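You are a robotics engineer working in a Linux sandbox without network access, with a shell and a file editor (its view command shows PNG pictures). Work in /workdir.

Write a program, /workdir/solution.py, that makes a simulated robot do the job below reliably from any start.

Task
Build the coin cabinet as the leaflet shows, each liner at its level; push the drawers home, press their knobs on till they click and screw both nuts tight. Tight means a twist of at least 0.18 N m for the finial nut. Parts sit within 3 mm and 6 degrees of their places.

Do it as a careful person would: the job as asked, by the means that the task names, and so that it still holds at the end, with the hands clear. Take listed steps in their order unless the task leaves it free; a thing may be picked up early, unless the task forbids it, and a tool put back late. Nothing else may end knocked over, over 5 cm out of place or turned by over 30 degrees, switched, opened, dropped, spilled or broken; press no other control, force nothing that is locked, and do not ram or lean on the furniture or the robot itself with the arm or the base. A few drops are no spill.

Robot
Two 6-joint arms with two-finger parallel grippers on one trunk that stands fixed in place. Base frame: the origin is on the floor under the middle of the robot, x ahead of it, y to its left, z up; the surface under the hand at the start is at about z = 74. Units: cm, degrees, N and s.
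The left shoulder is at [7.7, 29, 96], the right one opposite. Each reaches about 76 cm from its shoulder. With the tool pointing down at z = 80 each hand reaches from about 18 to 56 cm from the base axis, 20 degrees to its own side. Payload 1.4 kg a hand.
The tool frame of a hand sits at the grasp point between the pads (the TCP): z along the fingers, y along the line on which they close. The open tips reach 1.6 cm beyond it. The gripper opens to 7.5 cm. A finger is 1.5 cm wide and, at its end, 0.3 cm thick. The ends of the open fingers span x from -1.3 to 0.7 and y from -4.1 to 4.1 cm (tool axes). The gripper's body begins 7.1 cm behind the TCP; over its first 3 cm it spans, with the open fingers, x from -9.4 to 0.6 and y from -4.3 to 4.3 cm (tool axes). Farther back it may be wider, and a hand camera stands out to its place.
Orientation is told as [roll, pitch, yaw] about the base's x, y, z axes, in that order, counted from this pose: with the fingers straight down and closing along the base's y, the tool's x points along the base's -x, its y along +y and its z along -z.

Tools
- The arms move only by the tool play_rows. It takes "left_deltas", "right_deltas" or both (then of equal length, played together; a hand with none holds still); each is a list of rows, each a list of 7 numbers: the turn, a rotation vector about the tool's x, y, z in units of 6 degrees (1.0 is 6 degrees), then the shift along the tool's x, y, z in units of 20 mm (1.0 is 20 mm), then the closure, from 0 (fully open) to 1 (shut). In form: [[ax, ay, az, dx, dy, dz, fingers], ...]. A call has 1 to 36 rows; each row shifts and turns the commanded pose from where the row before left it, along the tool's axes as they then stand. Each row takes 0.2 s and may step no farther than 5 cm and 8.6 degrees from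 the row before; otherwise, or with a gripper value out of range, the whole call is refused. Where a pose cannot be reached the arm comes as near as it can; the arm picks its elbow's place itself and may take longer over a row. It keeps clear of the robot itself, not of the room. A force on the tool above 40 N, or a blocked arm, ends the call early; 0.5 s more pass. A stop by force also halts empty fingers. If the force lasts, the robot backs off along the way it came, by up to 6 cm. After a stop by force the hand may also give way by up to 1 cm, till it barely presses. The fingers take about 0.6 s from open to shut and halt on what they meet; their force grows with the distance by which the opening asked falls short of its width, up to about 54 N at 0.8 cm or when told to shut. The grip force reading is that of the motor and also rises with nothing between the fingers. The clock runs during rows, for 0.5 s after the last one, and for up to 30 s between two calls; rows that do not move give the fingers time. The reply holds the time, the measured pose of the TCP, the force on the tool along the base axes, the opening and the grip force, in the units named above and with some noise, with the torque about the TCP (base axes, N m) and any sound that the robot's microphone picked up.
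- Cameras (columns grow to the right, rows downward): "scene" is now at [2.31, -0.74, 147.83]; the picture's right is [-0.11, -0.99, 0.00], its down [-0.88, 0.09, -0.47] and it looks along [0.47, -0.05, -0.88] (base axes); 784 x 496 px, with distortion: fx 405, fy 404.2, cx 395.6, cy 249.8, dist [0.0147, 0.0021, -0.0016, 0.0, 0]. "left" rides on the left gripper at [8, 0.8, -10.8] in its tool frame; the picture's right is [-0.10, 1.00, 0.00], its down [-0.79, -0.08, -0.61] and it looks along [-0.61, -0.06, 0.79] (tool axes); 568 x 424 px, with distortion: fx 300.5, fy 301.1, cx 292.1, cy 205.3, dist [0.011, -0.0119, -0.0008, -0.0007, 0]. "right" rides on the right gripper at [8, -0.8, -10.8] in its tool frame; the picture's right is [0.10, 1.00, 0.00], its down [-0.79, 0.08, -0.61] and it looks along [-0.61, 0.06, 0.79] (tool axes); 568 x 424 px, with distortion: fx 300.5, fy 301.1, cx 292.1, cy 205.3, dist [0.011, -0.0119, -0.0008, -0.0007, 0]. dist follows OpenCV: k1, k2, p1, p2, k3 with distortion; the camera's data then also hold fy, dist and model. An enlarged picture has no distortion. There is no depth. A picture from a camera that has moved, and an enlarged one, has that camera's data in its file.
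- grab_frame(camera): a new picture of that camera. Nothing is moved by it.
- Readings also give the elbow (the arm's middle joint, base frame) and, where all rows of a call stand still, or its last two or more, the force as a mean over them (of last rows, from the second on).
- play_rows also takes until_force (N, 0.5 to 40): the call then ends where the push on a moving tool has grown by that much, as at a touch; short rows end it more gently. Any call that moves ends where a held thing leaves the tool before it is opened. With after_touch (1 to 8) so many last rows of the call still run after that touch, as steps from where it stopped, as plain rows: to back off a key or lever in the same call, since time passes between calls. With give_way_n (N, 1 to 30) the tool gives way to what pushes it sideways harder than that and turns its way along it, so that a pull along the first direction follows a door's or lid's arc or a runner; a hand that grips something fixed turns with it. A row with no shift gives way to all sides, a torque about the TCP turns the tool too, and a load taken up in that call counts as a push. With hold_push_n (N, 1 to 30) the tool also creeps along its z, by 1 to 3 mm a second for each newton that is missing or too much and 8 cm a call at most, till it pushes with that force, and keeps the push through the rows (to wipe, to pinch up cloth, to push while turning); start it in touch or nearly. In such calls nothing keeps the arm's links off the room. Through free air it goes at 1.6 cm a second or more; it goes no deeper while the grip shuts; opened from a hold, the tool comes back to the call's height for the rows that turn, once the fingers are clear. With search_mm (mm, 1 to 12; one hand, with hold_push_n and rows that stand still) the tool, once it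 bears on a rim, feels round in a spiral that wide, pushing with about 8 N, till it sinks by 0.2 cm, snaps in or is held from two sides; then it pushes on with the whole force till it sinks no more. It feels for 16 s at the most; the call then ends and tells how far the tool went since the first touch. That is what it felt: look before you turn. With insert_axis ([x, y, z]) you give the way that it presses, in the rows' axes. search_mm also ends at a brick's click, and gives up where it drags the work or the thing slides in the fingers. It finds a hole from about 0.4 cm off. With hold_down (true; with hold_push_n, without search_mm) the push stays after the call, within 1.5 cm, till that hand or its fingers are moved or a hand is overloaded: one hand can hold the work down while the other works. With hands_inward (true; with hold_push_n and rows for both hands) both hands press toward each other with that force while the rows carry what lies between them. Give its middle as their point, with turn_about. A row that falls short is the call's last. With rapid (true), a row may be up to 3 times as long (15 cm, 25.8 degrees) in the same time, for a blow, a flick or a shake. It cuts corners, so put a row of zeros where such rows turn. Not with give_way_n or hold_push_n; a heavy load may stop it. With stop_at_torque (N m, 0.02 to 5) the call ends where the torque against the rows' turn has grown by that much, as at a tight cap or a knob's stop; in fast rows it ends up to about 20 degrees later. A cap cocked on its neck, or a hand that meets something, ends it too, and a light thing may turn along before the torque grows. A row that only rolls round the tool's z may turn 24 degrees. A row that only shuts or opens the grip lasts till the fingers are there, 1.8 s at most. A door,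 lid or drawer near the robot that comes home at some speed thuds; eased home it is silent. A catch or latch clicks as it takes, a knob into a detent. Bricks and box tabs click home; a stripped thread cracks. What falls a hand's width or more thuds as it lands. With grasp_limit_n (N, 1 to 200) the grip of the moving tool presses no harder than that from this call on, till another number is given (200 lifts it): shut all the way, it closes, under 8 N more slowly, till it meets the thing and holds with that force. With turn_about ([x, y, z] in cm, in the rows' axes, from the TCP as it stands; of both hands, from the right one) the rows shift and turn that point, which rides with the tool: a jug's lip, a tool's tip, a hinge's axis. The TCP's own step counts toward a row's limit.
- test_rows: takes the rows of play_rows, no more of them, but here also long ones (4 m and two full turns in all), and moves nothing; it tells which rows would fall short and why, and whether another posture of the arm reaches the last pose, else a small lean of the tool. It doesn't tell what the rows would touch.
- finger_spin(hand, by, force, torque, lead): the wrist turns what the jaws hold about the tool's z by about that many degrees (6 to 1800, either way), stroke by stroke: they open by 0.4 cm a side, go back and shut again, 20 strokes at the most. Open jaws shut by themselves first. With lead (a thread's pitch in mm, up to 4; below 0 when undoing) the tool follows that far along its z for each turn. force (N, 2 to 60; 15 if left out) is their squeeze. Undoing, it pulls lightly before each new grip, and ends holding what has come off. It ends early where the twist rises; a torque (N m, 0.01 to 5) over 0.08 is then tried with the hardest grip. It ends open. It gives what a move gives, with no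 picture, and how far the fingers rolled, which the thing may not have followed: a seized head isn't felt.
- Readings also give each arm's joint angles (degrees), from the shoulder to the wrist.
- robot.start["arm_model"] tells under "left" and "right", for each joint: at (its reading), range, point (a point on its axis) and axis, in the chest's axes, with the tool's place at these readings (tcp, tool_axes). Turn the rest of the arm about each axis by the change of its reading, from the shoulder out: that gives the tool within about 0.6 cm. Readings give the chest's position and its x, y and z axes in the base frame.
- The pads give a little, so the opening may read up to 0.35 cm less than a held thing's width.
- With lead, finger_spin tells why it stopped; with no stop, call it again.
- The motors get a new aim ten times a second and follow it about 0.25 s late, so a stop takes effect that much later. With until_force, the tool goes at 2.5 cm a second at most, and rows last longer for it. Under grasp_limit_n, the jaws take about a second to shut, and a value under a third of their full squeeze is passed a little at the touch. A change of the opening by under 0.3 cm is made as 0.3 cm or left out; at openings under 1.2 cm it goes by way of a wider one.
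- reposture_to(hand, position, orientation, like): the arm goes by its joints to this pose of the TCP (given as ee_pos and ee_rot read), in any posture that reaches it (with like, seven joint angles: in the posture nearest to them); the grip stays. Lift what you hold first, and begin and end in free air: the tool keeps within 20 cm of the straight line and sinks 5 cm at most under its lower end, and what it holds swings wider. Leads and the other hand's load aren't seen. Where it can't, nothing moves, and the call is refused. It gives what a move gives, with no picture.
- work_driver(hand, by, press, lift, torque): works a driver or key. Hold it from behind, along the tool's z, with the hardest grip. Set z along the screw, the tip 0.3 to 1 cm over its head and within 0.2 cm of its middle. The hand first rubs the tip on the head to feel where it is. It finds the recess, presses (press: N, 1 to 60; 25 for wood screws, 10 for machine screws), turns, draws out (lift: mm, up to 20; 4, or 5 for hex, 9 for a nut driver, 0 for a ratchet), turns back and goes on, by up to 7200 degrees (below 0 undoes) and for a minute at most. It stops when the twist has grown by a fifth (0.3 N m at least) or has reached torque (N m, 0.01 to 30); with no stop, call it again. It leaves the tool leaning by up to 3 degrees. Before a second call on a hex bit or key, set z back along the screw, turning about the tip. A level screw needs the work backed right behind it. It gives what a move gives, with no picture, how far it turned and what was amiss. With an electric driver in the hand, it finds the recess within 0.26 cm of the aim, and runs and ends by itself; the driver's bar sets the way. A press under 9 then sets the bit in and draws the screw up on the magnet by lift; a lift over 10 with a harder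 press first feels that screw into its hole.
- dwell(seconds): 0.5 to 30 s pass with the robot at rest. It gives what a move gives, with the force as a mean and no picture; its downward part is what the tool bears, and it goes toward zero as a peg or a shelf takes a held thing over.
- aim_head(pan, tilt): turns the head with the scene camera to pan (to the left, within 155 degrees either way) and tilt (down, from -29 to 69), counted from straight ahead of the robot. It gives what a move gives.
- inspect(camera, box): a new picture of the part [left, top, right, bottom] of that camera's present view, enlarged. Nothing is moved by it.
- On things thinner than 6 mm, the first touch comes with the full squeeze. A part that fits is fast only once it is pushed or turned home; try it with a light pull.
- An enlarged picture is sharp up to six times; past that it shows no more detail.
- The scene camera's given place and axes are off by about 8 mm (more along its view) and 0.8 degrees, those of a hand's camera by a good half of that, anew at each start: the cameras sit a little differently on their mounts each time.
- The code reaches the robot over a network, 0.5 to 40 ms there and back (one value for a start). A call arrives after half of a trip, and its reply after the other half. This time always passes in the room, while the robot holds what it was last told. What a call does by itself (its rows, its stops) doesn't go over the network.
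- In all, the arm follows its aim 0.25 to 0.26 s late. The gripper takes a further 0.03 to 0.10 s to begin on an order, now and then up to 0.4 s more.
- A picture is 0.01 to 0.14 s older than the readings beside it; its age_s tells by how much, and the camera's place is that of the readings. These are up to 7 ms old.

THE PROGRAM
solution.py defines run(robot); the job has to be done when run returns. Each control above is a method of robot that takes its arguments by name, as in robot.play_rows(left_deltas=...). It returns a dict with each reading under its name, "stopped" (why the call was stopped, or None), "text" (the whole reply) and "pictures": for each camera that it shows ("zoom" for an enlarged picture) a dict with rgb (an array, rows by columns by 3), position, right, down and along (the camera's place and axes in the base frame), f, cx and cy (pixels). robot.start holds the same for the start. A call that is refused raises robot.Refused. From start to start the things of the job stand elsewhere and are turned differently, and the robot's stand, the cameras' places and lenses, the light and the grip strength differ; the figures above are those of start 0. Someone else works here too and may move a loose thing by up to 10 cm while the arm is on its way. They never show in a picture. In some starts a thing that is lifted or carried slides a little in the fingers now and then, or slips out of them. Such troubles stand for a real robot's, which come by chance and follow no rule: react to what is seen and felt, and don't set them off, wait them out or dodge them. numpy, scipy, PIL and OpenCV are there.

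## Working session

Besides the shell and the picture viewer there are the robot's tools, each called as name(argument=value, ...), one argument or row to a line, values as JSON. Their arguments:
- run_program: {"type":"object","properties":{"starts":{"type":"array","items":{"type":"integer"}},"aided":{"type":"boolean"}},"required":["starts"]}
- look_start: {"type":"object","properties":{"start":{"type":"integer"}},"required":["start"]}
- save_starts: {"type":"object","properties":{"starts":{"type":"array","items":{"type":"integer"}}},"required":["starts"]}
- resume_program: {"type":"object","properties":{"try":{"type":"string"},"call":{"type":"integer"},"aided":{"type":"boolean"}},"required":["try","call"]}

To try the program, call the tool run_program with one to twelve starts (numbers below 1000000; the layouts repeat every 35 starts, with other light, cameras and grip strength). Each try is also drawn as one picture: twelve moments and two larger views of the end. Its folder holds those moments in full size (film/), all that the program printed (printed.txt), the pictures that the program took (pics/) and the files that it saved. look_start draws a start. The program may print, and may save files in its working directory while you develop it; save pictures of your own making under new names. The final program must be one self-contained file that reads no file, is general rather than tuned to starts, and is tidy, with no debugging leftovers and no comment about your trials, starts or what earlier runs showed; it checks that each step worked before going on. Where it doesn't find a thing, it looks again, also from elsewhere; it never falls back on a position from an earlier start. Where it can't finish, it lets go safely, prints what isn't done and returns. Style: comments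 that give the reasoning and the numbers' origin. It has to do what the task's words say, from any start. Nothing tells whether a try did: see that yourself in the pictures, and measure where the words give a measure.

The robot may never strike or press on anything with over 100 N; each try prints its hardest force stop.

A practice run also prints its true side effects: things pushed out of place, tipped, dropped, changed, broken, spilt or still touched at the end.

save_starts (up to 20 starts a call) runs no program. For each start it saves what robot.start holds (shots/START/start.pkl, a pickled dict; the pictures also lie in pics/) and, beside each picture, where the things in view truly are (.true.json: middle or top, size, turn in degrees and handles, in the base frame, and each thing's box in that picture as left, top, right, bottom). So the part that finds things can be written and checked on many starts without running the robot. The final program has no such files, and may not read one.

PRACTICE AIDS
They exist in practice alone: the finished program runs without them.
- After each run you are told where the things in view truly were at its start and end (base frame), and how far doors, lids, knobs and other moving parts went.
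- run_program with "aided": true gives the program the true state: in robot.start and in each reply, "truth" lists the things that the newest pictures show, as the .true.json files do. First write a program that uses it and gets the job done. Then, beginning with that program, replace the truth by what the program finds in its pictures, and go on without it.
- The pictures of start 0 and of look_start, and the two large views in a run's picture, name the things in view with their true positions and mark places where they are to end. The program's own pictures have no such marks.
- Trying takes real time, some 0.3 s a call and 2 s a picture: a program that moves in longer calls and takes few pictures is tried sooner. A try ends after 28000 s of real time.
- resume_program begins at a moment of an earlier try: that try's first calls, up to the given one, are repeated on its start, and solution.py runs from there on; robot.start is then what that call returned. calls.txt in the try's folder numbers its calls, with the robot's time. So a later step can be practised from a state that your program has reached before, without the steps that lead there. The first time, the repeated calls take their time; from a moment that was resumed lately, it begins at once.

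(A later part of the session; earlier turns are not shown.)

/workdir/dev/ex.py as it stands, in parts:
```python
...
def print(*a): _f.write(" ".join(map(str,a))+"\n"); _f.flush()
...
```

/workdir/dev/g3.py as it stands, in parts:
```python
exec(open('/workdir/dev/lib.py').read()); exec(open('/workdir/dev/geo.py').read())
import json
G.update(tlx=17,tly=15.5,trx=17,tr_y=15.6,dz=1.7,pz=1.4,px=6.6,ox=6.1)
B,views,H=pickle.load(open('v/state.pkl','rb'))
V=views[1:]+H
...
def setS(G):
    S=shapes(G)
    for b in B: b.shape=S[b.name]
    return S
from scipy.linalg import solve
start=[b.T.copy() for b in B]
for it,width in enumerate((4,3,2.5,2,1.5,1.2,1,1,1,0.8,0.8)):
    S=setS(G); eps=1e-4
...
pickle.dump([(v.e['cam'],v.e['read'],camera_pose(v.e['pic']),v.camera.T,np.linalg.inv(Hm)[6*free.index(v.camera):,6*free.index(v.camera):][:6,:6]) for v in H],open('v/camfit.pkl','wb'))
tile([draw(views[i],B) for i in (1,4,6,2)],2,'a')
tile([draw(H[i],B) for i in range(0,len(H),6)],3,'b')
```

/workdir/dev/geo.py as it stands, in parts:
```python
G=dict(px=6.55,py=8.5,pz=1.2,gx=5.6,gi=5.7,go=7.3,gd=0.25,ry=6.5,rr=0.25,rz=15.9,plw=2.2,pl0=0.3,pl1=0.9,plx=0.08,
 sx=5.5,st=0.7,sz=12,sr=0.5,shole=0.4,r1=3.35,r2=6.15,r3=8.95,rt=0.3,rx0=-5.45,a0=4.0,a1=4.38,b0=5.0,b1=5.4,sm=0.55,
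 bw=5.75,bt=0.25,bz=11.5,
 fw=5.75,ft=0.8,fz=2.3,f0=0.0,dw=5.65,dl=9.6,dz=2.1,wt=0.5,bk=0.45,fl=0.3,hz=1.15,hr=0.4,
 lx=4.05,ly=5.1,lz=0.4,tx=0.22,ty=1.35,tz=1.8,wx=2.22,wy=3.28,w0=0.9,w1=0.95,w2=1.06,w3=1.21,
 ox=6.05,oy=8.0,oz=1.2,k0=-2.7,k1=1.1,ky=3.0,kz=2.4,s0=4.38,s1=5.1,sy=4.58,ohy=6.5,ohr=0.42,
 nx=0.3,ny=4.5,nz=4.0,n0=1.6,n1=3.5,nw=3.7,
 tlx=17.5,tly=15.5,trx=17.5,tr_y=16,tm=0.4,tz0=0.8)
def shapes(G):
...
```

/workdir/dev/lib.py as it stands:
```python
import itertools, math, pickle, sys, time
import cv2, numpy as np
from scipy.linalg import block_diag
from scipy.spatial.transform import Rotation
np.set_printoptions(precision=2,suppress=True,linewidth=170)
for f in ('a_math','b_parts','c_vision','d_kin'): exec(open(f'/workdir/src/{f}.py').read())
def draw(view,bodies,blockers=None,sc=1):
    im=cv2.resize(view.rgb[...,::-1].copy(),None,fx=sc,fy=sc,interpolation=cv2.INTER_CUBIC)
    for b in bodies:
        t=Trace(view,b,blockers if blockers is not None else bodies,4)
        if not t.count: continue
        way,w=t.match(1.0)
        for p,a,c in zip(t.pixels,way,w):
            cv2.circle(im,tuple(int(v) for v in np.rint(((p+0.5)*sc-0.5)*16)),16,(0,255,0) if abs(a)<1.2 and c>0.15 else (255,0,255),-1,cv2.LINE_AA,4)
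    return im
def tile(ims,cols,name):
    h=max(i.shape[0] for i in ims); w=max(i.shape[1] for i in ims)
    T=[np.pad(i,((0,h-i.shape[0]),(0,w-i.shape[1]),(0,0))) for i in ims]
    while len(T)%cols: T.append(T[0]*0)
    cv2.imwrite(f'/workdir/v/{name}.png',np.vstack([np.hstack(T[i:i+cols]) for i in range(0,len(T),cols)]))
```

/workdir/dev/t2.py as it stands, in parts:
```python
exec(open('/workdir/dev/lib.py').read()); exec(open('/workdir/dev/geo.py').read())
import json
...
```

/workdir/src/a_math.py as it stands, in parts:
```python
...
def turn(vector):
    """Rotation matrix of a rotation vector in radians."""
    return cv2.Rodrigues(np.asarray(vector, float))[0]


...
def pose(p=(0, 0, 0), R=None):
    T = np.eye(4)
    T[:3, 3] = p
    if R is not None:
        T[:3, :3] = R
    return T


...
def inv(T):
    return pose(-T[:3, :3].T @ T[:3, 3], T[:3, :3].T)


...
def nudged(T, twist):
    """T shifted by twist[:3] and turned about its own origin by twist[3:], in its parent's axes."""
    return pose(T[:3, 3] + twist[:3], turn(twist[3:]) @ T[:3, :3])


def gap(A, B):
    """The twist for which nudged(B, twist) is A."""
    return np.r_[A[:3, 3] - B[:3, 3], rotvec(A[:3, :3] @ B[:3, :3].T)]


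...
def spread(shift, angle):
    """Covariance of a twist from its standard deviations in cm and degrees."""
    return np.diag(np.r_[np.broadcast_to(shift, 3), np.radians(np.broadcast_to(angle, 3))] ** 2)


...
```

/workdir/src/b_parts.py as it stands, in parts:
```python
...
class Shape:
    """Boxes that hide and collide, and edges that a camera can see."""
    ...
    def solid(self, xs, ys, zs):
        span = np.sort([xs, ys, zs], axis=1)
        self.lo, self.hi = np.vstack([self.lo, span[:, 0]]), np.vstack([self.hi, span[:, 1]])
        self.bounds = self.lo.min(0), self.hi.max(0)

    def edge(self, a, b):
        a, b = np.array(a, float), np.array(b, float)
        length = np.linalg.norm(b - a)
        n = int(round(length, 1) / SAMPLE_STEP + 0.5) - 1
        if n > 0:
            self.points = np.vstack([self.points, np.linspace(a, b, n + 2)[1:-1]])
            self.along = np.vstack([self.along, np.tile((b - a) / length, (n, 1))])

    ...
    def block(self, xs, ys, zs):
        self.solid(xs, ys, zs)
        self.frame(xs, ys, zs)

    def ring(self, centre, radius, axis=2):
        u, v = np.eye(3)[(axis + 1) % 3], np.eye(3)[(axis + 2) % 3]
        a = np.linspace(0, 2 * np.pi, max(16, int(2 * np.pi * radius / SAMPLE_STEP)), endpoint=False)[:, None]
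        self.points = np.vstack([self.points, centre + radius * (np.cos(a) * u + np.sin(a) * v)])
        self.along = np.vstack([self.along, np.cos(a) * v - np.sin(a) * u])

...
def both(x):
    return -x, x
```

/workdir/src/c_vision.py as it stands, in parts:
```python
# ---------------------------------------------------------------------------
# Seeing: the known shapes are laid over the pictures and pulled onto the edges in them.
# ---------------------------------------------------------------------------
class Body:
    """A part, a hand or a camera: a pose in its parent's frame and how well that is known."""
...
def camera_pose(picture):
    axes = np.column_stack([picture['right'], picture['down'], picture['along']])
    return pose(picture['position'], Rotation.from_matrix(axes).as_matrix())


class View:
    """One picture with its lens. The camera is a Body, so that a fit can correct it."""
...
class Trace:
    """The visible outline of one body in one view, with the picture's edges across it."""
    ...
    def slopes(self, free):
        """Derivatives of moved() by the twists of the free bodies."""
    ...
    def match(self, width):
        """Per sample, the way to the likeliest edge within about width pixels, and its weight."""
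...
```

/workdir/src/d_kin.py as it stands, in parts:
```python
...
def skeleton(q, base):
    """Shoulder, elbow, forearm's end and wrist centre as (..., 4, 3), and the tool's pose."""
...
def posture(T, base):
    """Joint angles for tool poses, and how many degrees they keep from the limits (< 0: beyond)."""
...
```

```bash
cd /workdir && cut -c1-420 runs/009_start0/dbg.txt | sed 's/  */ /g; s/cmd \[[^]]*\] read/read/'
```

```text
right q [-10. -30. 95. 80. 0. 0.] got [ -9.9 -29.89 94.97 80.13 -0.15 -0.08] {}
left cmd [36. 2. 84.] [0. 0. 0.] err [-0.19 0.01 -0.04] [-0.1 0.3 -0.3] F [-3.9, 3.2, 0.0] open 0.0 None rows 6 t 4.7 real 0.5
step [0.05 0. 0. ] read [36.03 1.93 83.94] err [-0.02 -0.07 -0.06] [-0.2 0.2 -0.2] F [-4.1, 3.2, -0.3] None 5.4
step [0.05 0. 0. ] read [36.04 1.93 83.94] err [-0.06 -0.07 -0.06] [-0.2 0.2 -0.2] F [-3.1, 2.2, 0.1] None 6.1
step [0.05 0. 0. ] read [36.14 1.92 84.03] err [-0.01 -0.08 0.03] [-0.3 0.1 -0.1] F [-3.2, 2.6, 0.2] None 6.9
step [0.05 0. 0. ] read [36.21 1.91 84.12] err [ 0.01 -0.09 0.12] [-0.3 0.1 -0.1] F [-3.4, 2.9, 0.0] None 7.6
step [0.05 0. 0. ] read [36.3 1.88 84.05] err [ 0.05 -0.12 0.05] [-0.3 0.1 -0.1] F [-3.7, 2.3, 0.5] None 8.3
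step [0.05 0. 0. ] read [36.31 1.88 84.05] err [ 0.01 -0.12 0.05] [-0.3 0.1 -0.1] F [-3.2, 2.5, -0.3] None 9.0
step [0.05 0. 0. ] read [36.36 1.84 84.01] err [ 0.01 -0.16 0.01] [-0.3 0.1 0. ] F [-3.8, 2.3, -0.3] None 9.7
step [-0.05 -0. -0. ] read [36.33 1.85 84.04] err [ 0.03 -0.15 0.04] [-0.2 0.1 0. ] F [-2.8, 2.2, -0.6] None 10.5
step [-0.05 -0. -0. ] read [36.33 1.84 84.03] err [ 0.08 -0.16 0.03] [-0.2 0.1 -0.1] F [-0.1, -0.8, 1.2] None 11.2
step [-0.05 -0. -0. ] read [36.06 1.92 83.92] err [-0.14 -0.08 -0.08] [ 0. 0.4 -0.2] F [3.0, -2.2, -0.3] None 11.9
step [-0.05 -0. -0. ] read [36.06 1.93 83.92] err [-0.09 -0.07 -0.08] [ 0. 0.4 -0.2] F [3.1, -3.1, -0.2] None 12.6
step [-0.05 -0. -0. ] read [36.06 1.93 83.92] err [-0.04 -0.07 -0.08] [ 0. 0.4 -0.2] F [1.7, -2.2, 0.2] None 13.3
step [-0.05 -0. -0. ] read [35.96 1.95 83.89] err [-0.09 -0.05 -0.11] [ 0.1 0.5 -0.2] F [3.7, -2.9, -0.3] None 14.1
step [-0.05 -0. -0. ] read [35.92 2.02 83.88] err [-0.08 0.02 -0.12] [ 0.1 0.5 -0.2] F [2.5, -3.0, 0.1] None 14.8
step [0. 0.05 0. ] read [35.92 2.02 83.88] err [-0.08 -0.03 -0.12] [ 0.1 0.5 -0.2] F [3.5, -2.8, -1.0] None 15.5
step [0. 0.05 0. ] read [35.9 2.03 83.87] err [-0.1 -0.07 -0.13] [ 0.1 0.5 -0.2] F [3.1, -2.2, -1.5] None 16.2
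step [0. 0.05 0. ] read [35.87 2.04 83.87] err [-0.13 -0.11 -0.13] [ 0.1 0.5 -0.2] F [3.9, -3.0, -0.5] None 16.9
step [0. 0.05 0. ] read [35.87 2.04 83.87] err [-0.13 -0.16 -0.13] [ 0.1 0.5 -0.2] F [3.5, -2.5, -0.1] None 17.7
step [0. 0.05 0. ] read [35.77 2.18 83.88] err [-0.23 -0.07 -0.12] [ 0.1 0.5 -0.2] F [4.3, -4.2, 0.7] None 18.4
step [0. 0.05 0. ] read [35.77 2.26 83.9 ] err [-0.23 -0.04 -0.1 ] [ 0. 0.5 -0.1] F [4.1, -3.8, 0.5] None 19.1
step [0. 0.05 0. ] read [35.76 2.26 83.89] err [-0.24 -0.09 -0.11] [ 0.1 0.5 -0.1] F [3.6, -2.2, -1.0] None 19.8
step [-0. -0.05 -0. ] read [35.81 2.25 83.9 ] err [-0.19 -0.05 -0.1 ] [ 0. 0.5 -0.1] F [-1.5, 0.9, -0.8] None 20.5
step [-0. -0.05 -0. ] read [35.81 2.25 83.91] err [-0.19 0. -0.09] [ 0. 0.5 -0.1] F [-0.4, 0.4, -0.8] None 21.3
step [-0. -0.05 -0. ] read [35.9 2.1 83.97] err [-0.1 -0.1 -0.03] [-0.1 0.3 -0.1] F [-3.2, 2.4, 0.1] None 22.0
step [-0. -0.05 -0. ] read [35.91 2.1 83.97] err [-0.09 -0.05 -0.03] [-0.1 0.3 -0.1] F [-2.9, 2.3, -0.4] None 22.7
step [-0. -0.05 -0. ] read [35.93 2.01 84.03] err [-0.07 -0.09 0.03] [-0.2 0.1 -0.2] F [-2.3, 2.5, -0.1] None 23.4
step [-0. -0.05 -0. ] read [36.02 1.91 84.15] err [ 0.02 -0.14 0.15] [-0.3 0. -0.2] F [-3.1, 2.1, -0.4] None 24.1
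step [-0. -0.05 -0. ] read [35.96 1.85 84.17] err [-0.04 -0.15 0.17] [-0.3 0. -0.3] F [-0.8, 2.0, 0.3] None 24.9
step [0. 0. 0.05] read [35.98 1.87 84.16] err [-0.02 -0.13 0.11] [-0.3 0. -0.2] F [-3.3, 2.6, 0.1] None 25.6
step [0. 0. 0.05] read [35.96 1.88 84.19] err [-0.04 -0.12 0.09] [-0.3 0.1 -0.2] F [1.1, -1.2, 0.5] None 26.3
step [0. 0. 0.05] read [35.95 1.88 84.18] err [-0.05 -0.12 0.03] [-0.3 0.1 -0.3] F [0.9, -1.3, 0.1] None 27.0
step [0. 0. 0.05] read [35.92 1.8 84.28] err [-0.08 -0.2 0.08] [-0.2 0.1 -0.3] F [-2.8, 2.6, -0.6] None 27.8
step [0. 0. 0.05] read [35.95 1.82 84.3 ] err [-0.05 -0.18 0.05] [-0.2 0.1 -0.2] F [-1.8, 1.2, -0.3] None 28.5
step [0. 0. 0.05] read [35.89 1.85 84.26] err [-0.11 -0.15 -0.04] [-0.2 0.2 -0.3] F [2.0, -1.6, -0.8] None 29.2
step [0. 0. 0.05] read [35.89 1.89 84.27] err [-0.11 -0.11 -0.08] [-0.1 0.2 -0.2] F [2.0, -1.9, -0.9] None 29.9
step [-0. -0. -0.05] read [35.89 1.89 84.28] err [-0.11 -0.11 -0.02] [-0.1 0.2 -0.2] F [1.8, -1.1, -0.3] None 30.6
step [-0. -0. -0.05] read [35.87 1.95 84.23] err [-0.13 -0.05 -0.02] [-0.1 0.3 -0.2] F [1.7, -1.4, -0.2] None 31.4
step [-0. -0. -0.05] read [35.9 1.92 84.25] err [-0.1 -0.08 0.05] [-0.1 0.2 -0.2] F [-2.2, 2.3, 0.2] None 32.1
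step [-0. -0. -0.05] read [35.94 1.88 84.24] err [-0.06 -0.12 0.09] [-0.2 0.2 -0.2] F [-2.5, 2.6, 0.0] None 32.8
step [-0. -0. -0.05] read [35.92 1.94 84.15] err [-0.08 -0.06 0.05] [-0.1 0.2 -0.2] F [1.1, -0.4, 0.9] None 33.5
step [-0. -0. -0.05] read [35.96 1.96 84.1 ] err [-0.04 -0.04 0.05] [-0.2 0.2 -0.1] F [0.8, -1.0, 1.6] None 34.2
step [-0. -0. -0.05] read [35.95 1.96 84.1 ] err [-0.05 -0.04 0.1 ] [-0.2 0.2 -0.1] F [-0.4, -0.2, 1.8] None 35.0
left cmd [36. 2. 77.] [0. 0. 0.] err [ 0.05 -0.3 0.36] [-0.2 0.2 -0.2] F [-0.1, 1.3, 2.2] open 0.0 None rows 3 t 36.1 real 0.4
dwell
[36.03 1.74 77.32] t: 39.6
left_ee_pos: [36.03, 1.74, 77.32]
left_ee_rot: [-0.2, 0.2, -0.2]
left_wrist_force: [-0.4, 0.2, 1.3]
left_mean force: [-0.29, 0.39, 1.3]
left_torque: [-0.02, 0.02, -0.01]
left_opening: 0.0
left_grasp_force: 35.2
left_joint angles: [39.3, 49.9, 0.0, 81.4, 48.7, 89.8, 39.1]
left_elbow: [23.2, 15.91, 112.97]
right_ee_pos: [24.35, -33.26, 112.4]
right_ee_rot: [-0.2, -34.9, -9.8]
right_wrist_force: [0.5, -1.4, -0.6]
right_mean force: [-0.03, 0.03, 0.13]
right_torque: [0.03, -0.01, 0.03]
right_opening: 7.5
right_grasp_force: 0.0
right_joint angles: [-9.9, -30.0, 0.0, 95.0, 80.0, 90.2, -0.1]
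r
t: 41.4
left_ee_pos: [35.98, 1.79, 75.73]
left_ee_rot: [-0.2, 0.2, -0.1]
left_wrist_force: [3.0, -1.8, 1.7]
left_torque: [0.04, 0.03, 0.0]
left_opening: 0.0
left_grasp_force: 35.5
left_joint angles: [39.2, 51.5, 0.0, 82.4, 46.1, 89.7, 39.1]
left_elbow: [23.61, 15.7, 112.41]
right_ee_pos: [24.35, -33.26, 112.4]
right_ee_rot: [-0.2, -34.9, -9.8]
right_wrist_force: [0.0, 0.5, -0.9]
right_torque: [0.0, 0.03, 0.01]
right_opening: 7.5
right_grasp_force: 0.1
right_joint angles: [-9.9, -30.0, 0.0, 95.0, 80.1, 90.1, -0.1]
right_elbow: [-5.0, -28.1, 118.89]
left joints allow a turn about the tool's z of: [160.0, -80.0]
chest position: [0.01, -0.01, 95.99]
chest axes: [[1.0, 0.0, 0.0], [0.0, 1.0, 0.0], [0.0, 0.0, 1.0]]
head pan, tilt: [-6.1, 61.8]
stopped in row 6 (left hand): the force on the tool changed by as much as was asked; the commanded pose now lies on the row's line, as far along as the t
step [0. 0. 0.] read [35.98 1.79 75.73] err [0. 0. 0.] [0. 0. 0.] F [2.4, -2.3, 1.2] None 42.5
step [0. 0. 0.] read [35.98 1.79 75.73] err [0. 0. 0.] [0. 0. 0.] F [1.6, -2.7, 2.1] None 43.6
step [-0. -0. -0.15] read [36.02 1.88 75.7 ] err [0.04 0.09 0.12] [-0.1 0. 0.1] F [1.9, -2.6, 3.2] None 44.7
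step [-0. -0. -0.15] read [36.02 1.9 75.65] err [0.04 0.11 0.22] [-0.1 0.1 0.2] F [3.0, -2.8, 7.0] None 45.8
step [-0. -0. -0.15] read [36. 1.85 75.66] err [0.02 0.06 0.38] [-0.1 0.1 0.1] F [-0.3, -0.1, 7.7] None 47.0
step [-0. -0. -0.15] read [35.99 1.87 75.64] err [0.01 0.08 0.51] [-0.2 0.1 0.1] F [3.2, -2.4, 8.8] None 48.1
step [-0. -0. -0.15] read [35.95 1.85 75.6 ] err [-0.03 0.06 0.62] [-0.3 0.3 0.2] F [3.7, -1.6, 13.3] None 49.2
step [-0. -0. -0.15] read [35.91 1.82 75.58] err [-0.07 0.03 0.75] [-0.4 0.4 0.1] F [3.2, -2.8, 14.8] None 50.3
step [0. 0. 0.15] read [35.92 1.8 75.6 ] err [-0.06 0.01 0.62] [-0.4 0.3 0.1] F [-1.5, 1.0, 11.8] None 51.4
step [0. 0. 0.15] read [35.97 1.84 75.63] err [-0.01 0.05 0.5 ] [-0.4 0.3 0.2] F [1.6, -1.5, 9.4] None 52.6
step [0. 0. 0.15] read [35.93 1.8 75.62] err [-0.05 0.01 0.34] [-0.4 0.3 0.1] F [2.9, -2.2, 7.8] None 53.7
step [0. 0. 0.15] read [35.94 1.79 75.63] err [-0.04 0. 0.2 ] [-0.4 0.3 0.1] F [-2.1, 2.3, 4.3] None 54.8
step [0. 0. 0.15] read [35.94 1.77 75.66] err [-0.04 -0.02 0.08] [-0.4 0.3 0.1] F [-2.4, 2.1, 3.0] None 55.9
step [0. 0. 0.15] read [35.95 1.81 75.72] err [-0.03 0.02 -0.01] [-0.3 0.2 0.1] F [-2.7, 3.9, 0.1] None 57.0
step [0. 0. 0.15] read [35.94 1.81 75.74] err [-0.04 0.02 -0.14] [-0.4 0.2 0.1] F [3.2, -2.5, -0.5] None 58.2
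step [0. 0. 0.15] read [35.94 1.93 75.82] err [-0.04 0.14 -0.21] [-0.1 0.3 0.1] F [-0.8, 0.6, -1.5] None 59.3
left cmd [41.5 2. 77. ] [0. 0. 0.] err [-0.11 -0.08 -0.03] [-0.4 0.2 0.2] F [-5.5, 4.4, 1.7] open 0.0 None rows 2 t 60.2 real 0.4
left cmd [41.5 2. 76.1] [0. 0. 0.] err [-0.04 -0.06 0.19] [-0.4 0.2 0.2] F [0.9, -0.8, 1.0] open 0.0 None rows 1 t 60.9 real 0.3
step [0.35 0. 0. ] read [41.71 2.06 76.17] err [-0.14 0.06 0.07] [-0.1 -0.1 0.3] F [-2.1, 0.7, 1.4] None 61.8
step [0.35 0. 0. ] read [41.76 2.11 76.25] err [-0.44 0.11 0.15] [0.2 0.4 0.4] F [-5.7, 2.2, 1.1] None 62.8
step [0.35 0. 0. ] read [41.74 2.19 76.33] err [-0.81 0.19 0.23] [0.6 1.2 0.39] F [-8.0, 2.0, 3.0] None 63.7
step [0.35 0. 0. ] read [41.81 2.28 76.43] err [-1.09 0.28 0.33] [0.89 1.9 0.49] F [-7.0, -0.7, 3.4] None 64.6
step [0.35 0. 0. ] read [42.15 2.29 76.43] err [-1.1 0.29 0.33] [0.89 2.1 0.58] F [-8.3, 1.8, 1.9] None 65.5
step [0.35 0. 0. ] read [42.48 2.29 76.44] err [-1.12 0.29 0.34] [0.89 2.1 0.58] F [-8.5, 2.2, 2.7] None 66.4
step [0.35 0. 0. ] read [42.87 2.34 76.51] err [-1.08 0.34 0.41] [0.89 2.21 0.68] F [-9.5, 2.3, 2.9] None 67.4
step [0.35 0. 0. ] read [43.17 2.33 76.48] err [-1.13 0.33 0.38] [0.89 2.21 0.68] F [-9.5, 2.3, 2.7] None 68.3
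step [0.35 0. 0. ] read [43.56 2.33 76.48] err [-1.09 0.33 0.38] [0.89 2.31 0.68] F [-9.2, 1.3, 2.7] None 69.2
step [0.35 0. 0. ] read [43.9 2.36 76.43] err [-1.1 0.36 0.33] [0.79 2.2 0.68] F [-10.2, 2.6, 4.2] None 70.1
step [0.35 0. 0. ] read [44.19 2.37 76.47] err [-1.16 0.37 0.37] [0.89 2.31 0.68] F [-5.7, -0.7, 1.8] None 71.0
step [0.35 0. 0. ] read [44.51 2.34 76.51] err [-1.19 0.34 0.41] [0.79 2.3 0.68] F [-10.2, 2.5, 2.7] None 72.0
step [0.35 0. 0. ] read [44.91 2.34 76.49] err [-1.14 0.34 0.39] [0.79 2.3 0.68] F [-9.2, 2.8, 3.0] None 72.9
step [0.35 0. 0. ] read [45.25 2.32 76.54] err [-1.15 0.32 0.44] [0.79 2.4 0.68] F [-9.2, 2.5, 3.6] None 73.8
pic 0 left (424, 568, 3) real 0.6
left cmd [38. 2. 80.] [0. 0. 0.] err [-0.32 0.22 -0.19] [-0.1 0.3 -0.1] F [4.0, -2.6, -2.3] open 0.0 None rows 4 t 75.1 real 0.5
```

```bash
cd /workdir && python - <<'E'
s=open('dev/geo.py').read()
s=s.replace("tz0=0.8)","tz0=0.8,\n h0=8.4,h1=11.25,hy=9.0,hl=6.05,hh=0.4,c0=14.4,c1=16.0,cy=6.3,ch=2.5,e0=14.65,e1=16.3,ey=-9.3,el=5.05,eh=1.1,q0=-13.7,qd=5.2,qy=-13.0,qs=1.1,qh=0.8,qr=0.45)")
s=s.replace("    return S","""    s=S['trayL']
    for k in (-1,1): s.block((h0,h1),(k*hy-hl,k*hy+hl),(tz0,tz0+hh))
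    s.block((c0,c1),both(cy),(tz0,tz0+ch))
    s=S['trayR']; s.block((e0,e1),(ey-el,ey+el),(tz0,tz0+eh))
    for i in range(4): s.block((q0+i*qd-qs,q0+i*qd+qs),(qy-qs,qy+qs),(tz0,tz0+qh)); s.ring((q0+i*qd,qy,tz0+qh),qr)
    return S""")
open('dev/geo.py','w').write(s)
s=open('dev/g3.py').read()
s=s.replace("B,views,H=","G.update(json.load(open('dev/G.json'))); G.update(tr_y=16.0,trx=17.2,tlx=17.2,tly=15.5,sm=0.5)\nB,views,H=")
s=s.replace("start=[b.T","""B[-1].T[1,3]=-29.6
for b,(x,y) in zip(B,((51.1,-2.7),(52.9+.3,35.8),(52.6+.3,17.8),(58.2,26.8),(27.1,34.67),(26.9,19.67),(39.5,34.57),(39.3,19.57),(42.1,-19.7),(42.1,-32.7),(31.3,-32.7),(28.6,-13.6),(54.3,-22.3),(58.7,-39))):
    b.T[:2,3]=x,y; b.cov=spread((.005,.005,.001),(.005,.005,.5))
B[-2].T[:2,3]=42.97,26.95
start=[b.T""").replace("(4,3,2.5,2,1.5,1.2,1,1,1,0.8,0.8)","(4,4,3,3,2.5,2,1.5,1.2,1,1,1,0.8,0.8)").replace("(1,4,6,2)","(4,8,11,12)")
open('dev/g3.py','w').write(s)
E
python dev/g3.py | tail -18 | sed 's/, 0\.0[0-9]*)/)/g'
```

```text
12 123659 0.4274374322284574 0.20822355151176453
{'pz': (1.688), 'gx': (5.586), 'gi': (5.756), 'go': (7.323), 'gd': (0.25, 0.3), 'ry': (6.5), 'rr': (0.239), 'plw': (2.222), 'pl0': (0.278), 'pl1': (1.466), 'st': (0.659), 'sr': (0.564), 'shole': (0.355), 'r1': (3.336), 'r2': (6.142), 'r3': (8.954), 'rt': (0.296), 'rx0': (-5.421), 'a0': (4.119), 'a1': (4.502), 'b0': (5.123), 'b1': (5.483), 'sm': (0.542), 'ft': (0.781), 'dw': (5.719), 'dl': (9.552), 'dz': (1.198), 'wt': (0.506), 'bk': (0.478), 'fl': (0.369), 'hz': (1.317), 'hr': (0.327), 'lz': (0.55), 'tx': (0.215), 'ty': (1.35), 'wx': (2.201), 'wy': (3.302), 'w0': (0.953), 'w1': (1.008), 'w2': (1.116), 'w3': (1.276), 'oz': (1.15), 'k0': (-2.762), 'k1': (1.093), 'ky': (2.952), 's0': (4.478), 's1': (5.079), 'sy': (4.535), 'ohy': (6.505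), 'ohr': (0.345), 'n0': (1.689), 'n1': (3.606), 'nw': (3.649), 'tlx': (17.234), 'tly': (15.494), 'trx': (17.235), 'tr_y': (15.963), 'tm': (0.466), 'h0': (8.641), 'h1': (11.714), 'hy': (8.977), 'hl': (6.156), 'hh': (0.01), 'c0': (14.383), 'c1': (16.019), 'cy': (6.489), 'ch': (2.299), 'e0': (14.308), 'e1': (16.208), 'ey': (-9.541), 'el': (5.189), 'eh': (1.102), 'q0': (-13.993), 'qd': (5.206), 'qy': (-13.233), 'qs': (1.017), 'qh': (0.662), 'qr': (0.404)}
plinth [51.14 -2.74 74.01] -2.33
left side [53.17 35.88 74.8 ] -90.83
right side [52.92 17.85 74.8 ] 89.1
back [58.18 26.75 74.8 ] -1.16
drawer [27.09 34.74 74.8 ] -0.7
drawer [26.89 19.7  74.8 ] -0.73
drawer [39.51 34.58 74.8 ] -0.81
drawer [39.3  19.56 74.8 ] -0.83
green [ 42.11 -19.72  74.8 ] 0.02
blue [ 42.11 -32.73  74.8 ] -0.0
orange [ 31.3  -32.73  74.8 ] -0.01
red [ 28.6  -13.62  74.8 ] -26.39
top [ 54.31 -22.31  75.6 ] 0.03
board [ 58.67 -39.02  74.8 ] 0.21
trayL [43.   27.01 73.99] -0.78
trayR [ 43.48 -29.51  73.99] 0.02
```

View /workdir/v/a.png

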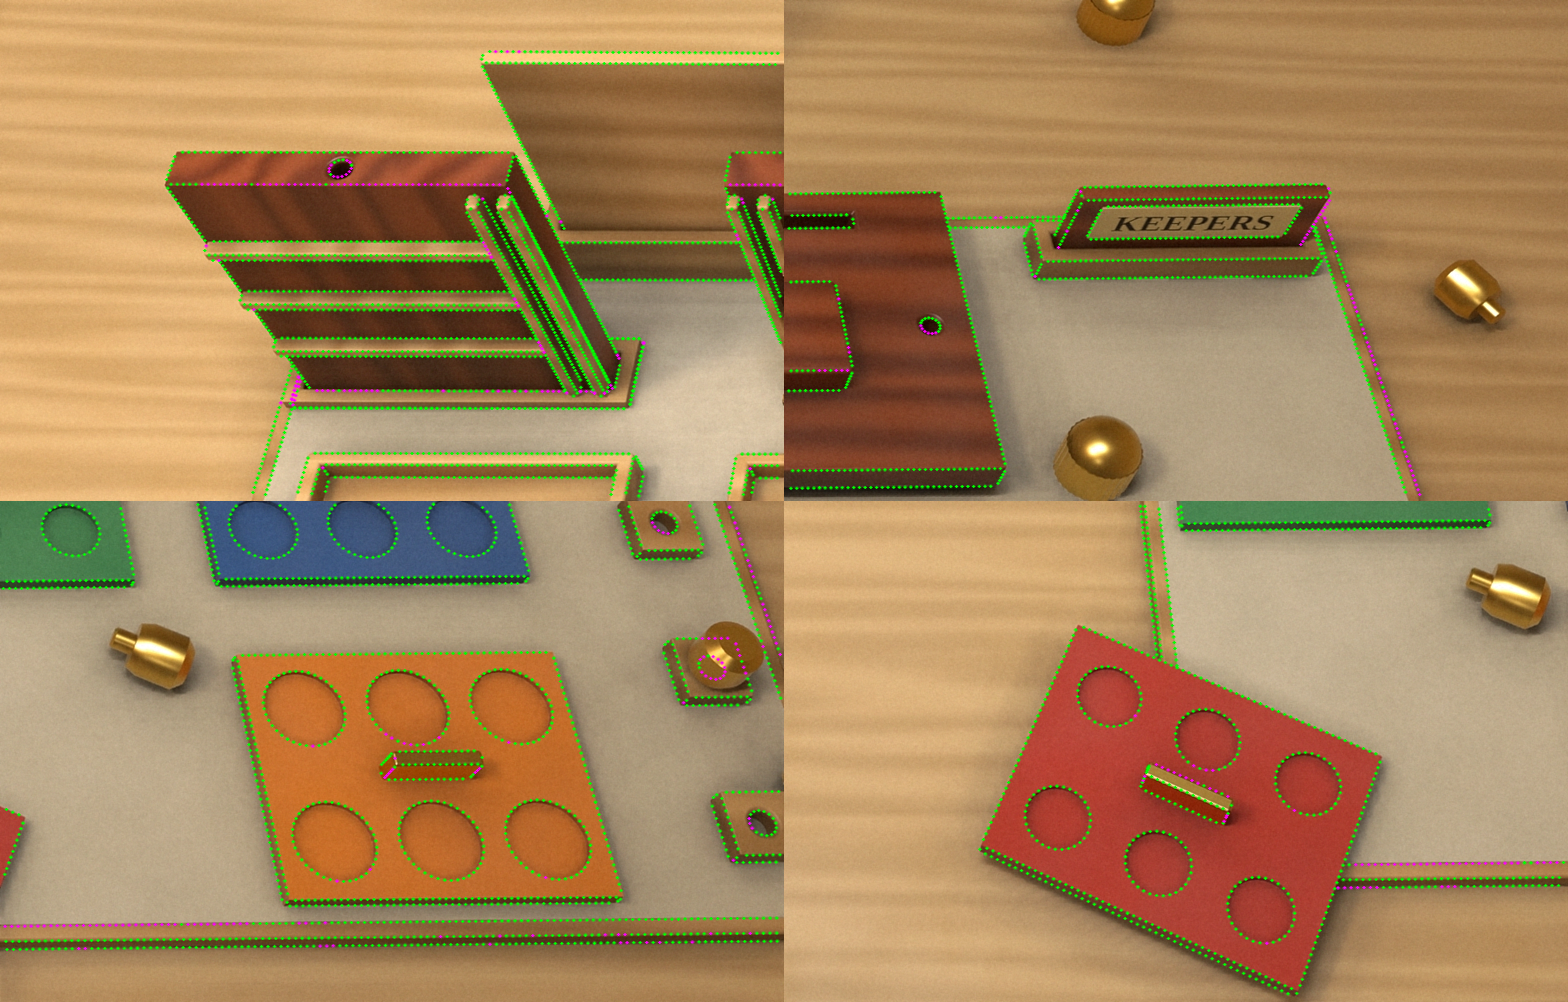

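```bash
cd /workdir && cat > dev/f1.py <<'E'
exec(open('/workdir/dev/lib.py').read())
def tool(r,h): return pose(r[h+'_ee_pos'],Rotation.from_euler('xyz',r[h+'_ee_rot'],degrees=True).as_matrix()@np.diag([-1.,1,-1]))
ZI=[1.6,0,-1.5,-3]; ZO=[1.6,0.3,-1,-2.3,-3.6,-4.9]
P=dict(i0=-0.5,i1=-1.9,i2=-3.3,i3=-4.8,o0=0.2,o1=0.45,o2=0.75,o3=1.3,o4=1.9,o5=2.55,b=2.65,zb=-6.3,zt=1.6,half=3.75)
def shape(P):
    s=Shape(); s.solid((5,6),(0,1),(50,51)); h=P['half']
    for k in (-1,1):
        zi=[P['zt']]+ZI[1:]; zo=[P['zt']]+ZO[1:]
        pts=[(P['i%d'%i],k*h,z) for i,z in enumerate(zi)][::-1]+[(0.65,k*h,P['zt'])][:0]
        for a,b in zip(pts,pts[1:]): s.edge(a,b)
        pts=[(0.65+(1.6-z)*0.046,k*(h+P['o%d'%i]),z) for i,z in enumerate(zo)]+[(1.0,k*(h+P['b']),P['zb'])]
        for a,b in zip(pts,pts[1:]): s.edge(a,b)
        s.edge((P['i0'],k*h,P['zt']),(0.65,k*h,P['zt']))
    return s
import builtins
SAMPLE_STEP=0.1
V=[]
for i in range(35):
    s=pickle.load(open(f'shots/{i}/start.pkl','rb'))
    for h in ('left','right'):
        M=inv(tool(s,h))@camera_pose(s['pictures'][h]); c=Body(h,T=M.copy(),cov=spread(0.5,0.5)); v=View(s['pictures'][h],c); v.M=M; V.append(v)
F=Body('f',shape(P)); keys=[k for k in P if k not in('half',)]; P0=dict(P)
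for v in V: v.tone=np.log(cv2.GaussianBlur(np.repeat(np.clip(v.rgb.max(2,keepdims=True),55,120),3,2).astype(np.float32),(0,0),0.7)+25)
for it,width in enumerate((4,3,2,1.5,1.5,1.2,1,1,0.8,0.8)):
    F.shape=shape(P)
    if it in(0,4):
        for v in V: v.camera.T=v.M.copy(); v.sup=fit([v],[F],[v.camera],[])[F]
    Sk=[shape({**P,k:P[k]+1e-4}) for k in keys]; nf=6*len(V); N=nf+len(keys); H=np.zeros((N,N)); pull=np.zeros(N); res=[]
    for j,k in enumerate(keys): H[nf+j,nf+j]+=1/.3**2; pull[nf+j]-=(P[k]-P0[k])/.3**2
    for i,v in enumerate(V):
        inf=np.linalg.inv(v.camera.cov); H[6*i:6*i+6,6*i:6*i+6]+=inf; pull[6*i:6*i+6]-=inf@gap(v.camera.T,v.M)
        t=Trace(v,F,[],8); way,w=t.match(width); w=w*min(1,40/t.count)/.16
        Jp=t.slopes([F,v.camera]); Js=[Jp[:,6:]]; cols=list(range(6*i,6*i+6))
        for j,s in enumerate(Sk):
            if s.points.shape==F.shape.points.shape: Js.append((((s.points-F.shape.points)[t.index]/1e-4)*Jp[:,:3]).sum(1)[:,None]); cols.append(nf+j)
        J=np.hstack(Js); H[np.ix_(cols,cols)]+=J.T@(J*w[:,None]); pull[cols]+=J.T@(way*w); res+=list(way[w>.2])
    x=np.linalg.solve(H,pull)
    for i,v in enumerate(V): v.camera.T=nudged(v.camera.T,x[6*i:6*i+6])
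    for j,k in enumerate(keys): P[k]+=x[nf+j]
    print(it,len(res),np.std(res))
print({k:round(float(v),3) for k,v in P.items()})
D=np.array([gap(v.camera.T,v.M) for v in V])*[1,1,1,57.3,57.3,57.3]
for k in (0,1): print('mean',D[k::2].mean(0),'sd',D[k::2].std(0),'start0',D[k], np.mean([v.M for v in V[k::2]],0).round(4).tolist())
print(np.array([v.sup[0] for v in V]))
print(np.sqrt(np.diag(V[0].camera.found_cov))*[1,1,1,57,57,57])
F.shape=shape(P); tile([draw(V[i],[F],[],1.5)[150:] for i in (0,1,6,9)],2,'a')
E
python dev/f1.py
```

```text
0 13989 2.243513013865492
1 14370 1.3884601653909099
2 14024 0.9532732871311705
3 13235 0.7305005528200521
4 13290 0.43707043619621544
5 13512 0.43374026720001085
6 13611 0.397012549075166
7 13608 0.39259498800331294
8 13506 0.36236228230059625
9 13399 0.3618369185642168
{'i0': -0.5, 'i1': -2.1, 'i2': -2.987, 'i3': -3.943, 'o0': 0.179, 'o1': 0.41, 'o2': 0.576, 'o3': 1.039, 'o4': 1.533, 'o5': 1.985, 'b': 2.628, 'zb': -6.483, 'zt': 1.822, 'half': 3.75}
mean [-0.04 -0.02  0.3  -0.13  0.09  0.1 ] sd [0.41 0.26 0.46 0.23 0.31 0.27] start0 [ 0.12 -0.17  0.05  0.08  0.08  0.25] [[-0.0975, -0.7868, -0.6094, 7.9684], [0.9952, -0.0771, -0.0596, 0.7745], [-0.0001, -0.6124, 0.7906, -10.7734], [0.0, 0.0, 0.0, 1.0]]
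mean [-0.05  0.06  0.52  0.12 -0.07 -0.13] sd [0.33 0.21 0.54 0.29 0.27 0.3 ] start0 [-0.52  0.15  1.34  0.14 -0.22  0.01] [[0.0973, -0.7869, -0.6093, 7.9825], [0.9953, 0.077, 0.0595, -0.7805], [0.0001, -0.6122, 0.7907, -10.8719], [0.0, 0.0, 0.0, 1.0]]
[0.95 0.96 0.88 1.   0.96 0.97 0.91 0.98 0.98 0.99 0.98 0.98 0.96 0.99 0.95 0.99 0.98 0.97 0.94 0.89 0.95 0.95 0.99 0.99 0.96 0.99 0.98 0.97 0.92 0.98 0.99 0.96 0.99
 0.97 0.96 0.92 0.94 0.99 0.93 0.96 0.99 0.88 0.97 0.97 0.96 0.98 0.87 0.97 0.96 0.98 0.98 0.98 0.98 0.96 0.97 0.97 0.95 0.95 0.93 0.97 0.98 0.97 0.96 0.94 0.88 0.94
 0.96 0.99 0.95 0.97]
[0.02 0.07 0.03 0.14 0.15 0.26]
```

View /workdir/v/a.png

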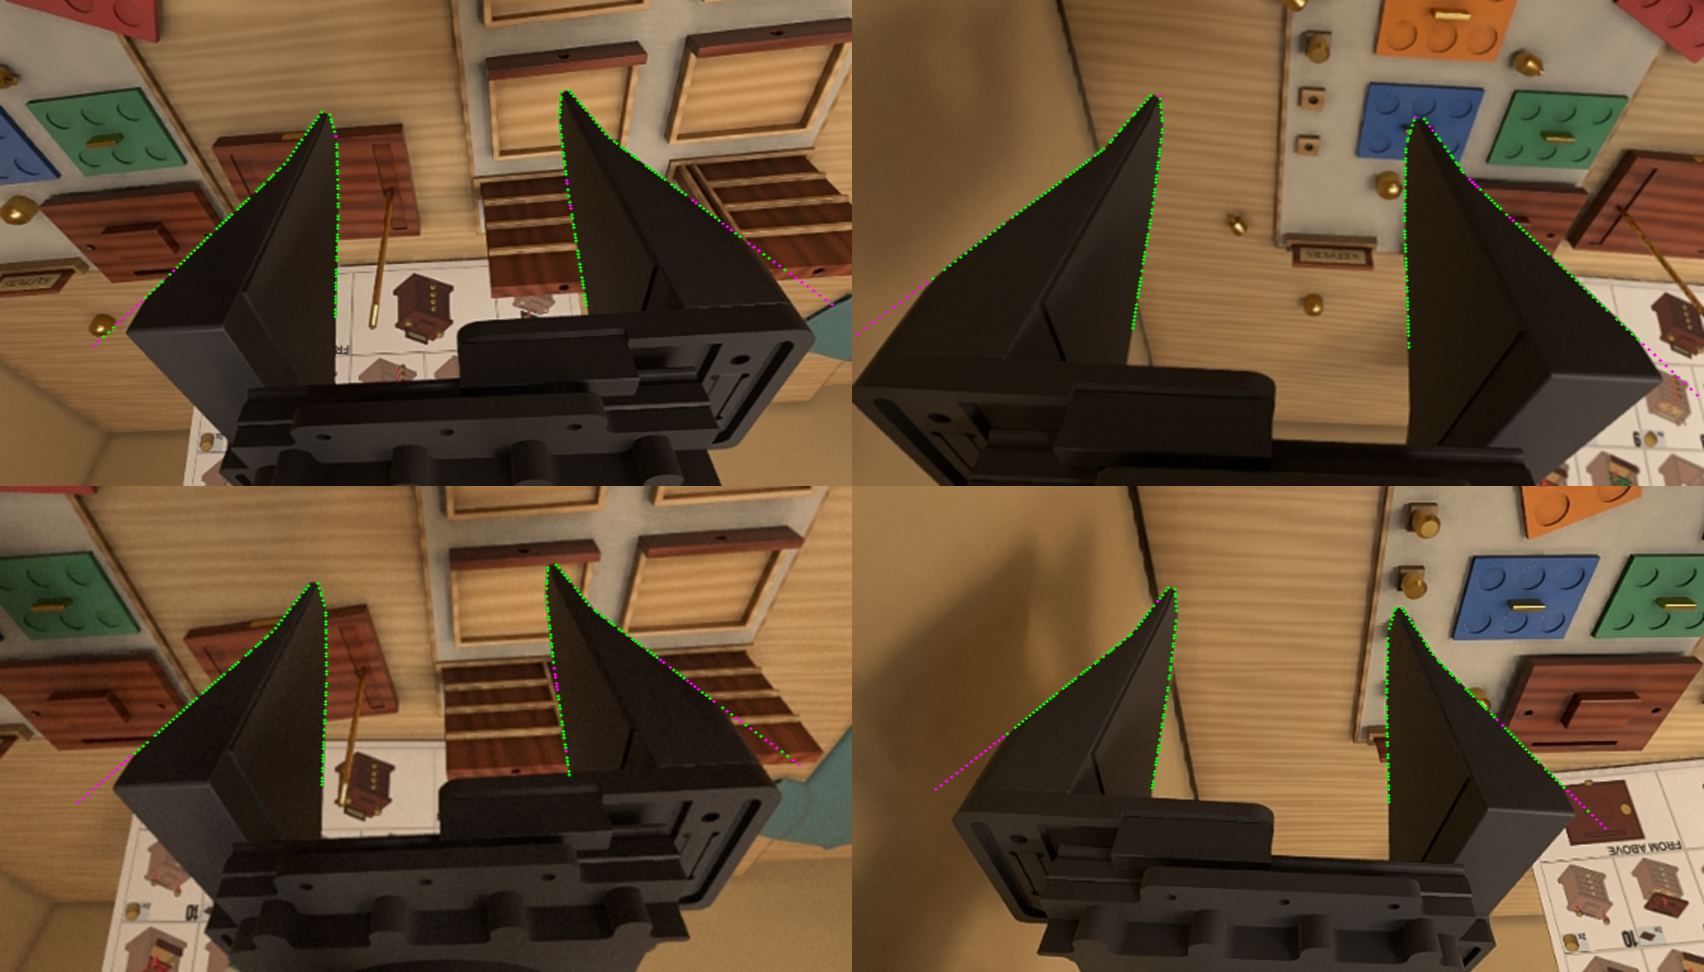

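```bash
cd /workdir && sed -i "s/if k not in('half',)/if k not in('zt',)/; s/zb=-6.3,zt=1.6,half=3.75/zb=-6.3,zt=1.6,half=3.85,xs=0.65/; s/(0.65+(1.6-z)/(P['xs']+(1.6-z)/; s/,(0.65,k\*h,P\['zt'\]))$/,(P['xs'],k*h,P['zt']))/; s/+\[(1.0,k\*(h+P\['b'\]),P\['zb'\])\]//; s/o2=0.75,o3=1.3,o4=1.9,o5=2.55/o2=0.7,o3=1.2,o4=1.75,o5=2.25/; s/(4,3,2,1.5,1.5,1.2,1,1,0.8,0.8)/(4,3,2,1.5,1.5,1.2,1,1,1,1,1,1,1,1,1,1,0.8,0.8,0.8,0.8)/; s/w=w\*min(1,40\/t.count)\/.16/w=w*min(1,4\/t.count)\/.16/" dev/f1.py && python dev/f1.py | tail -9 | cut -c1-330
```

```text
18 0 nan
19 0 nan
{'i0': -0.652, 'i1': -2.06, 'i2': -2.987, 'i3': -3.933, 'o0': 0.203, 'o1': 0.412, 'o2': 0.557, 'o3': 0.981, 'o4': 1.481, 'o5': 1.949, 'b': 2.65, 'zb': -6.3, 'zt': 1.6, 'half': 3.805, 'xs': 0.519}
mean [-0.02 -0.02 -0.08 -0.1   0.02  0.06] sd [0.42 0.28 0.46 0.17 0.15 0.12] start0 [ 0.15 -0.2  -0.32  0.05 -0.    0.1 ] [[-0.0975, -0.7868, -0.6094, 7.9684], [0.9952, -0.0771, -0.0596, 0.7745], [-0.0001, -0.6124, 0.7906, -10.7734], [0.0, 0.0, 0.0, 1.0]]
mean [-0.04  0.05  0.14  0.11 -0.04 -0.07] sd [0.34 0.21 0.53 0.22 0.14 0.12] start0 [-0.53  0.13  0.95  0.08 -0.12 -0.02] [[0.0973, -0.7869, -0.6093, 7.9825], [0.9953, 0.077, 0.0595, -0.7805], [0.0001, -0.6122, 0.7907, -10.8719], [0.0, 0.0, 0.0, 1.0]]
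[0.95 0.96 0.89 0.99 0.97 0.98 0.91 0.97 0.98 0.99 0.97 0.99 0.96 1.   0.98 0.99 0.99 0.98 0.95 0.94 0.96 0.94 1.   0.99 0.97 0.99 0.98 0.98 0.92 0.98 0.98 0.99 0.98
 0.97 0.95 0.92 0.94 0.97 0.95 0.95 0.99 0.91 0.97 0.98 0.94 0.99 0.87 0.97 0.97 0.98 0.97 0.98 0.98 0.95 0.98 0.97 0.95 0.95 0.93 0.97 0.98 0.96 0.96 0.95 0.9  0.95
 0.96 0.99 0.95 0.98]
[0.03 0.08 0.03 0.15 0.16 0.27]
numpy/_core/_methods.py:222: RuntimeWarning: Degrees of freedom <= 0 for slice
  ret = _var(a, axis=axis, dtype=dtype, out=out, ddof=ddof,
numpy/_core/_methods.py:180: RuntimeWarning: invalid value encountered in divide
  arrmean = um.true_divide(arrmean, div, out=arrmean,
numpy/_core/_methods.py:214: RuntimeWarning: invalid value encountered in scalar divide
  ret = ret.dtype.type(ret / rcount)
```

```bash
cd /workdir && cat > dev/k2.py <<'E'
exec(open('/workdir/dev/lib.py').read())
from scipy.optimize import least_squares
D=pickle.load(open('v/camfit.pkl','rb'))
def tool(r,h): return pose(r[h+'_ee_pos'],Rotation.from_euler('xyz',r[h+'_ee_rot'],degrees=True).as_matrix()@np.diag([-1.,1,-1]))
for h,mo in (('left',[0.15,-0.2,-0.32]),('right',[-0.53,0.13,0.95])):
    E=[d for d in D if d[0]==h]; base=np.array([6,30 if h=='left' else -30,96.])
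    Q=np.array([posture(tool(d[1],h),base)[0] for d in E]); M=[inv(tool(d[1],h))@d[2] for d in E]
    for name,on in (('off',[]),('shift',[0]),('shift+tilt',[0,1]),('shift+gain',[0,2]),('shift+sin',[0,3]),('shift+sag',[0,4]),('all',[0,1,2,3,4])):
        def pred(x):
            q=Q+x[6:12]+(2 in on)*x[17:23]*(Q-Q.mean(0))/57+(3 in on)*(x[23:29]*np.sin(np.radians(2*Q))+x[29:35]*np.cos(np.radians(2*Q)))
            J,T=skeleton(Q,base)
            if 4 in on:
                c=T[:,:3,3]-8*T[:,:3,2]-4*T[:,:3,0]
                for k,j in ((1,0),(2,1),(3,2)): q[:,k]+=x[35+k]*((c-J[:,j])[:,0]*np.cos(np.radians(Q[:,0]))+(c-J[:,j])[:,1]*np.sin(np.radians(Q[:,0])))/30
            T=skeleton(q,base)[1]; Bs=pose(base+x[12:15]*(0 in on),turn(np.radians([x[15],x[16],0])*(1 in on)))@pose(-base)
            return [Bs@t@nudged(m,x[:6]) for t,m in zip(T,M)]
        R=lambda x: np.array([gap(e[3],p) for e,p in zip(E,pred(x))])*[1,1,1,57.3,57.3,57.3]
        r=least_squares(lambda x: np.r_[(R(x)*[10,10,10,4,4,4]).ravel(),(x[:3]-mo)/.1,x[3:6]*57/.3,x[6:12]/2,x[12:]/1],np.zeros(39),loss='soft_l1')
        print(h,name,'rms',np.sqrt((R(r.x)**2).mean(0)),'med',np.median(np.abs(R(r.x)),0)); 
        if name!='all': print('    ',r.x[:6]*[1,1,1,57,57,57],r.x[6:12],r.x[12:][np.abs(r.x[12:])>1e-4])
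E
python dev/k2.py
```

```text
left off rms [0.12 0.16 0.12 0.27 0.24 0.15] med [0.05 0.07 0.06 0.23 0.14 0.11]
     [ 0.47 -0.2  -0.4   0.11 -0.3   0.04] [-0.25 -0.15  0.46 -1.14  0.02  1.94] []
left shift rms [0.06 0.06 0.1  0.28 0.22 0.14] med [0.04 0.03 0.07 0.21 0.13 0.11]
     [ 0.13 -0.16 -0.33  0.13 -0.18 -0.04] [-0.02  0.4  -0.01 -1.36  0.06  2.26] [-0.63 -0.12  0.22]
left shift+tilt rms [0.06 0.07 0.05 0.14 0.19 0.15] med [0.02 0.03 0.03 0.09 0.12 0.11]
     [ 0.11 -0.15 -0.34  0.18  0.01 -0.05] [-0.01  0.78  0.15 -1.37 -0.19  2.25] [-0.57 -0.09  0.11  0.12 -0.81]
left shift+gain rms [0.05 0.06 0.09 0.25 0.17 0.16] med [0.02 0.05 0.05 0.2  0.1  0.11]
     [ 0.12 -0.16 -0.34  0.17 -0.13 -0.04] [-0.06 -0.07 -0.08 -0.87  0.12  2.22] [-0.51 -0.14 -0.08  0.14  0.5   0.02 -0.27  0.3   0.  ]
left shift+sin rms [0.05 0.07 0.08 0.24 0.16 0.15] med [0.03 0.04 0.04 0.17 0.06 0.11]
     [ 0.12 -0.17 -0.33  0.17 -0.14 -0.03] [-0.19  0.31 -0.35 -0.31  0.25  2.3 ] [-0.54 -0.14 -0.08 -0.08 -0.12 -0.15 -0.46  0.22  0.1   0.18 -0.53 -0.21  0.32 -0.14 -0.05]
left shift+sag rms [0.06 0.07 0.09 0.24 0.13 0.15] med [0.03 0.05 0.05 0.21 0.07 0.11]
     [ 0.12 -0.16 -0.31  0.24 -0.15 -0.03] [-0.04 -0.29 -0.09 -1.22  0.17  2.22] [-0.58 -0.13  0.14  0.39  0.14  1.63]
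left all rms [0.04 0.07 0.04 0.11 0.1  0.15] med [0.02 0.04 0.03 0.06 0.06 0.08]
right off rms [0.13 0.19 0.1  0.31 0.24 0.22] med [0.05 0.07 0.06 0.24 0.16 0.1 ]
     [-0.52  0.13  0.84  0.25 -0.24  0.03] [ 0.17  0.44 -0.06  0.08 -0.89  2.31] []
right shift rms [0.11 0.15 0.11 0.31 0.24 0.21] med [0.04 0.05 0.06 0.23 0.17 0.1 ]
     [-0.45  0.16  0.82  0.26 -0.3  -0.02] [ 0.3   0.28  0.25 -0.   -0.88  2.49] [ 0.19 -0.12 -0.01]
right shift+tilt rms [0.12 0.13 0.09 0.16 0.26 0.2 ] med [0.04 0.07 0.03 0.09 0.14 0.11]
     [-0.44  0.15  0.8   0.21 -0.06 -0.01] [ 0.29  0.87  0.35 -0.17 -0.75  2.48] [ 0.2  -0.13 -0.06 -0.07 -0.8 ]
right shift+gain rms [0.11 0.14 0.1  0.32 0.19 0.19] med [0.06 0.07 0.07 0.17 0.14 0.12]
     [-0.44  0.16  0.87  0.23 -0.3  -0.03] [ 0.31  0.01  0.41  0.09 -0.88  2.51] [ 0.25 -0.11 -0.07  0.03 -0.16 -0.39 -0.7  -0.37 -0.08]
right shift+sin rms [0.1  0.13 0.1  0.31 0.2  0.19] med [0.07 0.06 0.06 0.19 0.15 0.11]
     [-0.44  0.16  0.88  0.19 -0.27 -0.02] [ 0.23  0.06  0.39  0.53 -0.52  2.56] [ 0.22 -0.12  0.01  0.06  0.09  0.15 -0.39 -0.16 -0.1   0.11  0.05  0.1   0.59 -0.43 -0.04]
right shift+sag rms [0.1  0.14 0.1  0.3  0.18 0.21] med [0.04 0.06 0.06 0.18 0.12 0.1 ]
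     [-0.44  0.16  0.89  0.17 -0.27 -0.02] [ 0.32  0.06  0.25 -0.01 -0.95  2.52] [ 0.2  -0.12  0.06  0.13  0.02  2.56]
right all rms [0.1  0.11 0.06 0.16 0.21 0.17] med [0.06 0.06 0.02 0.09 0.09 0.09]
```

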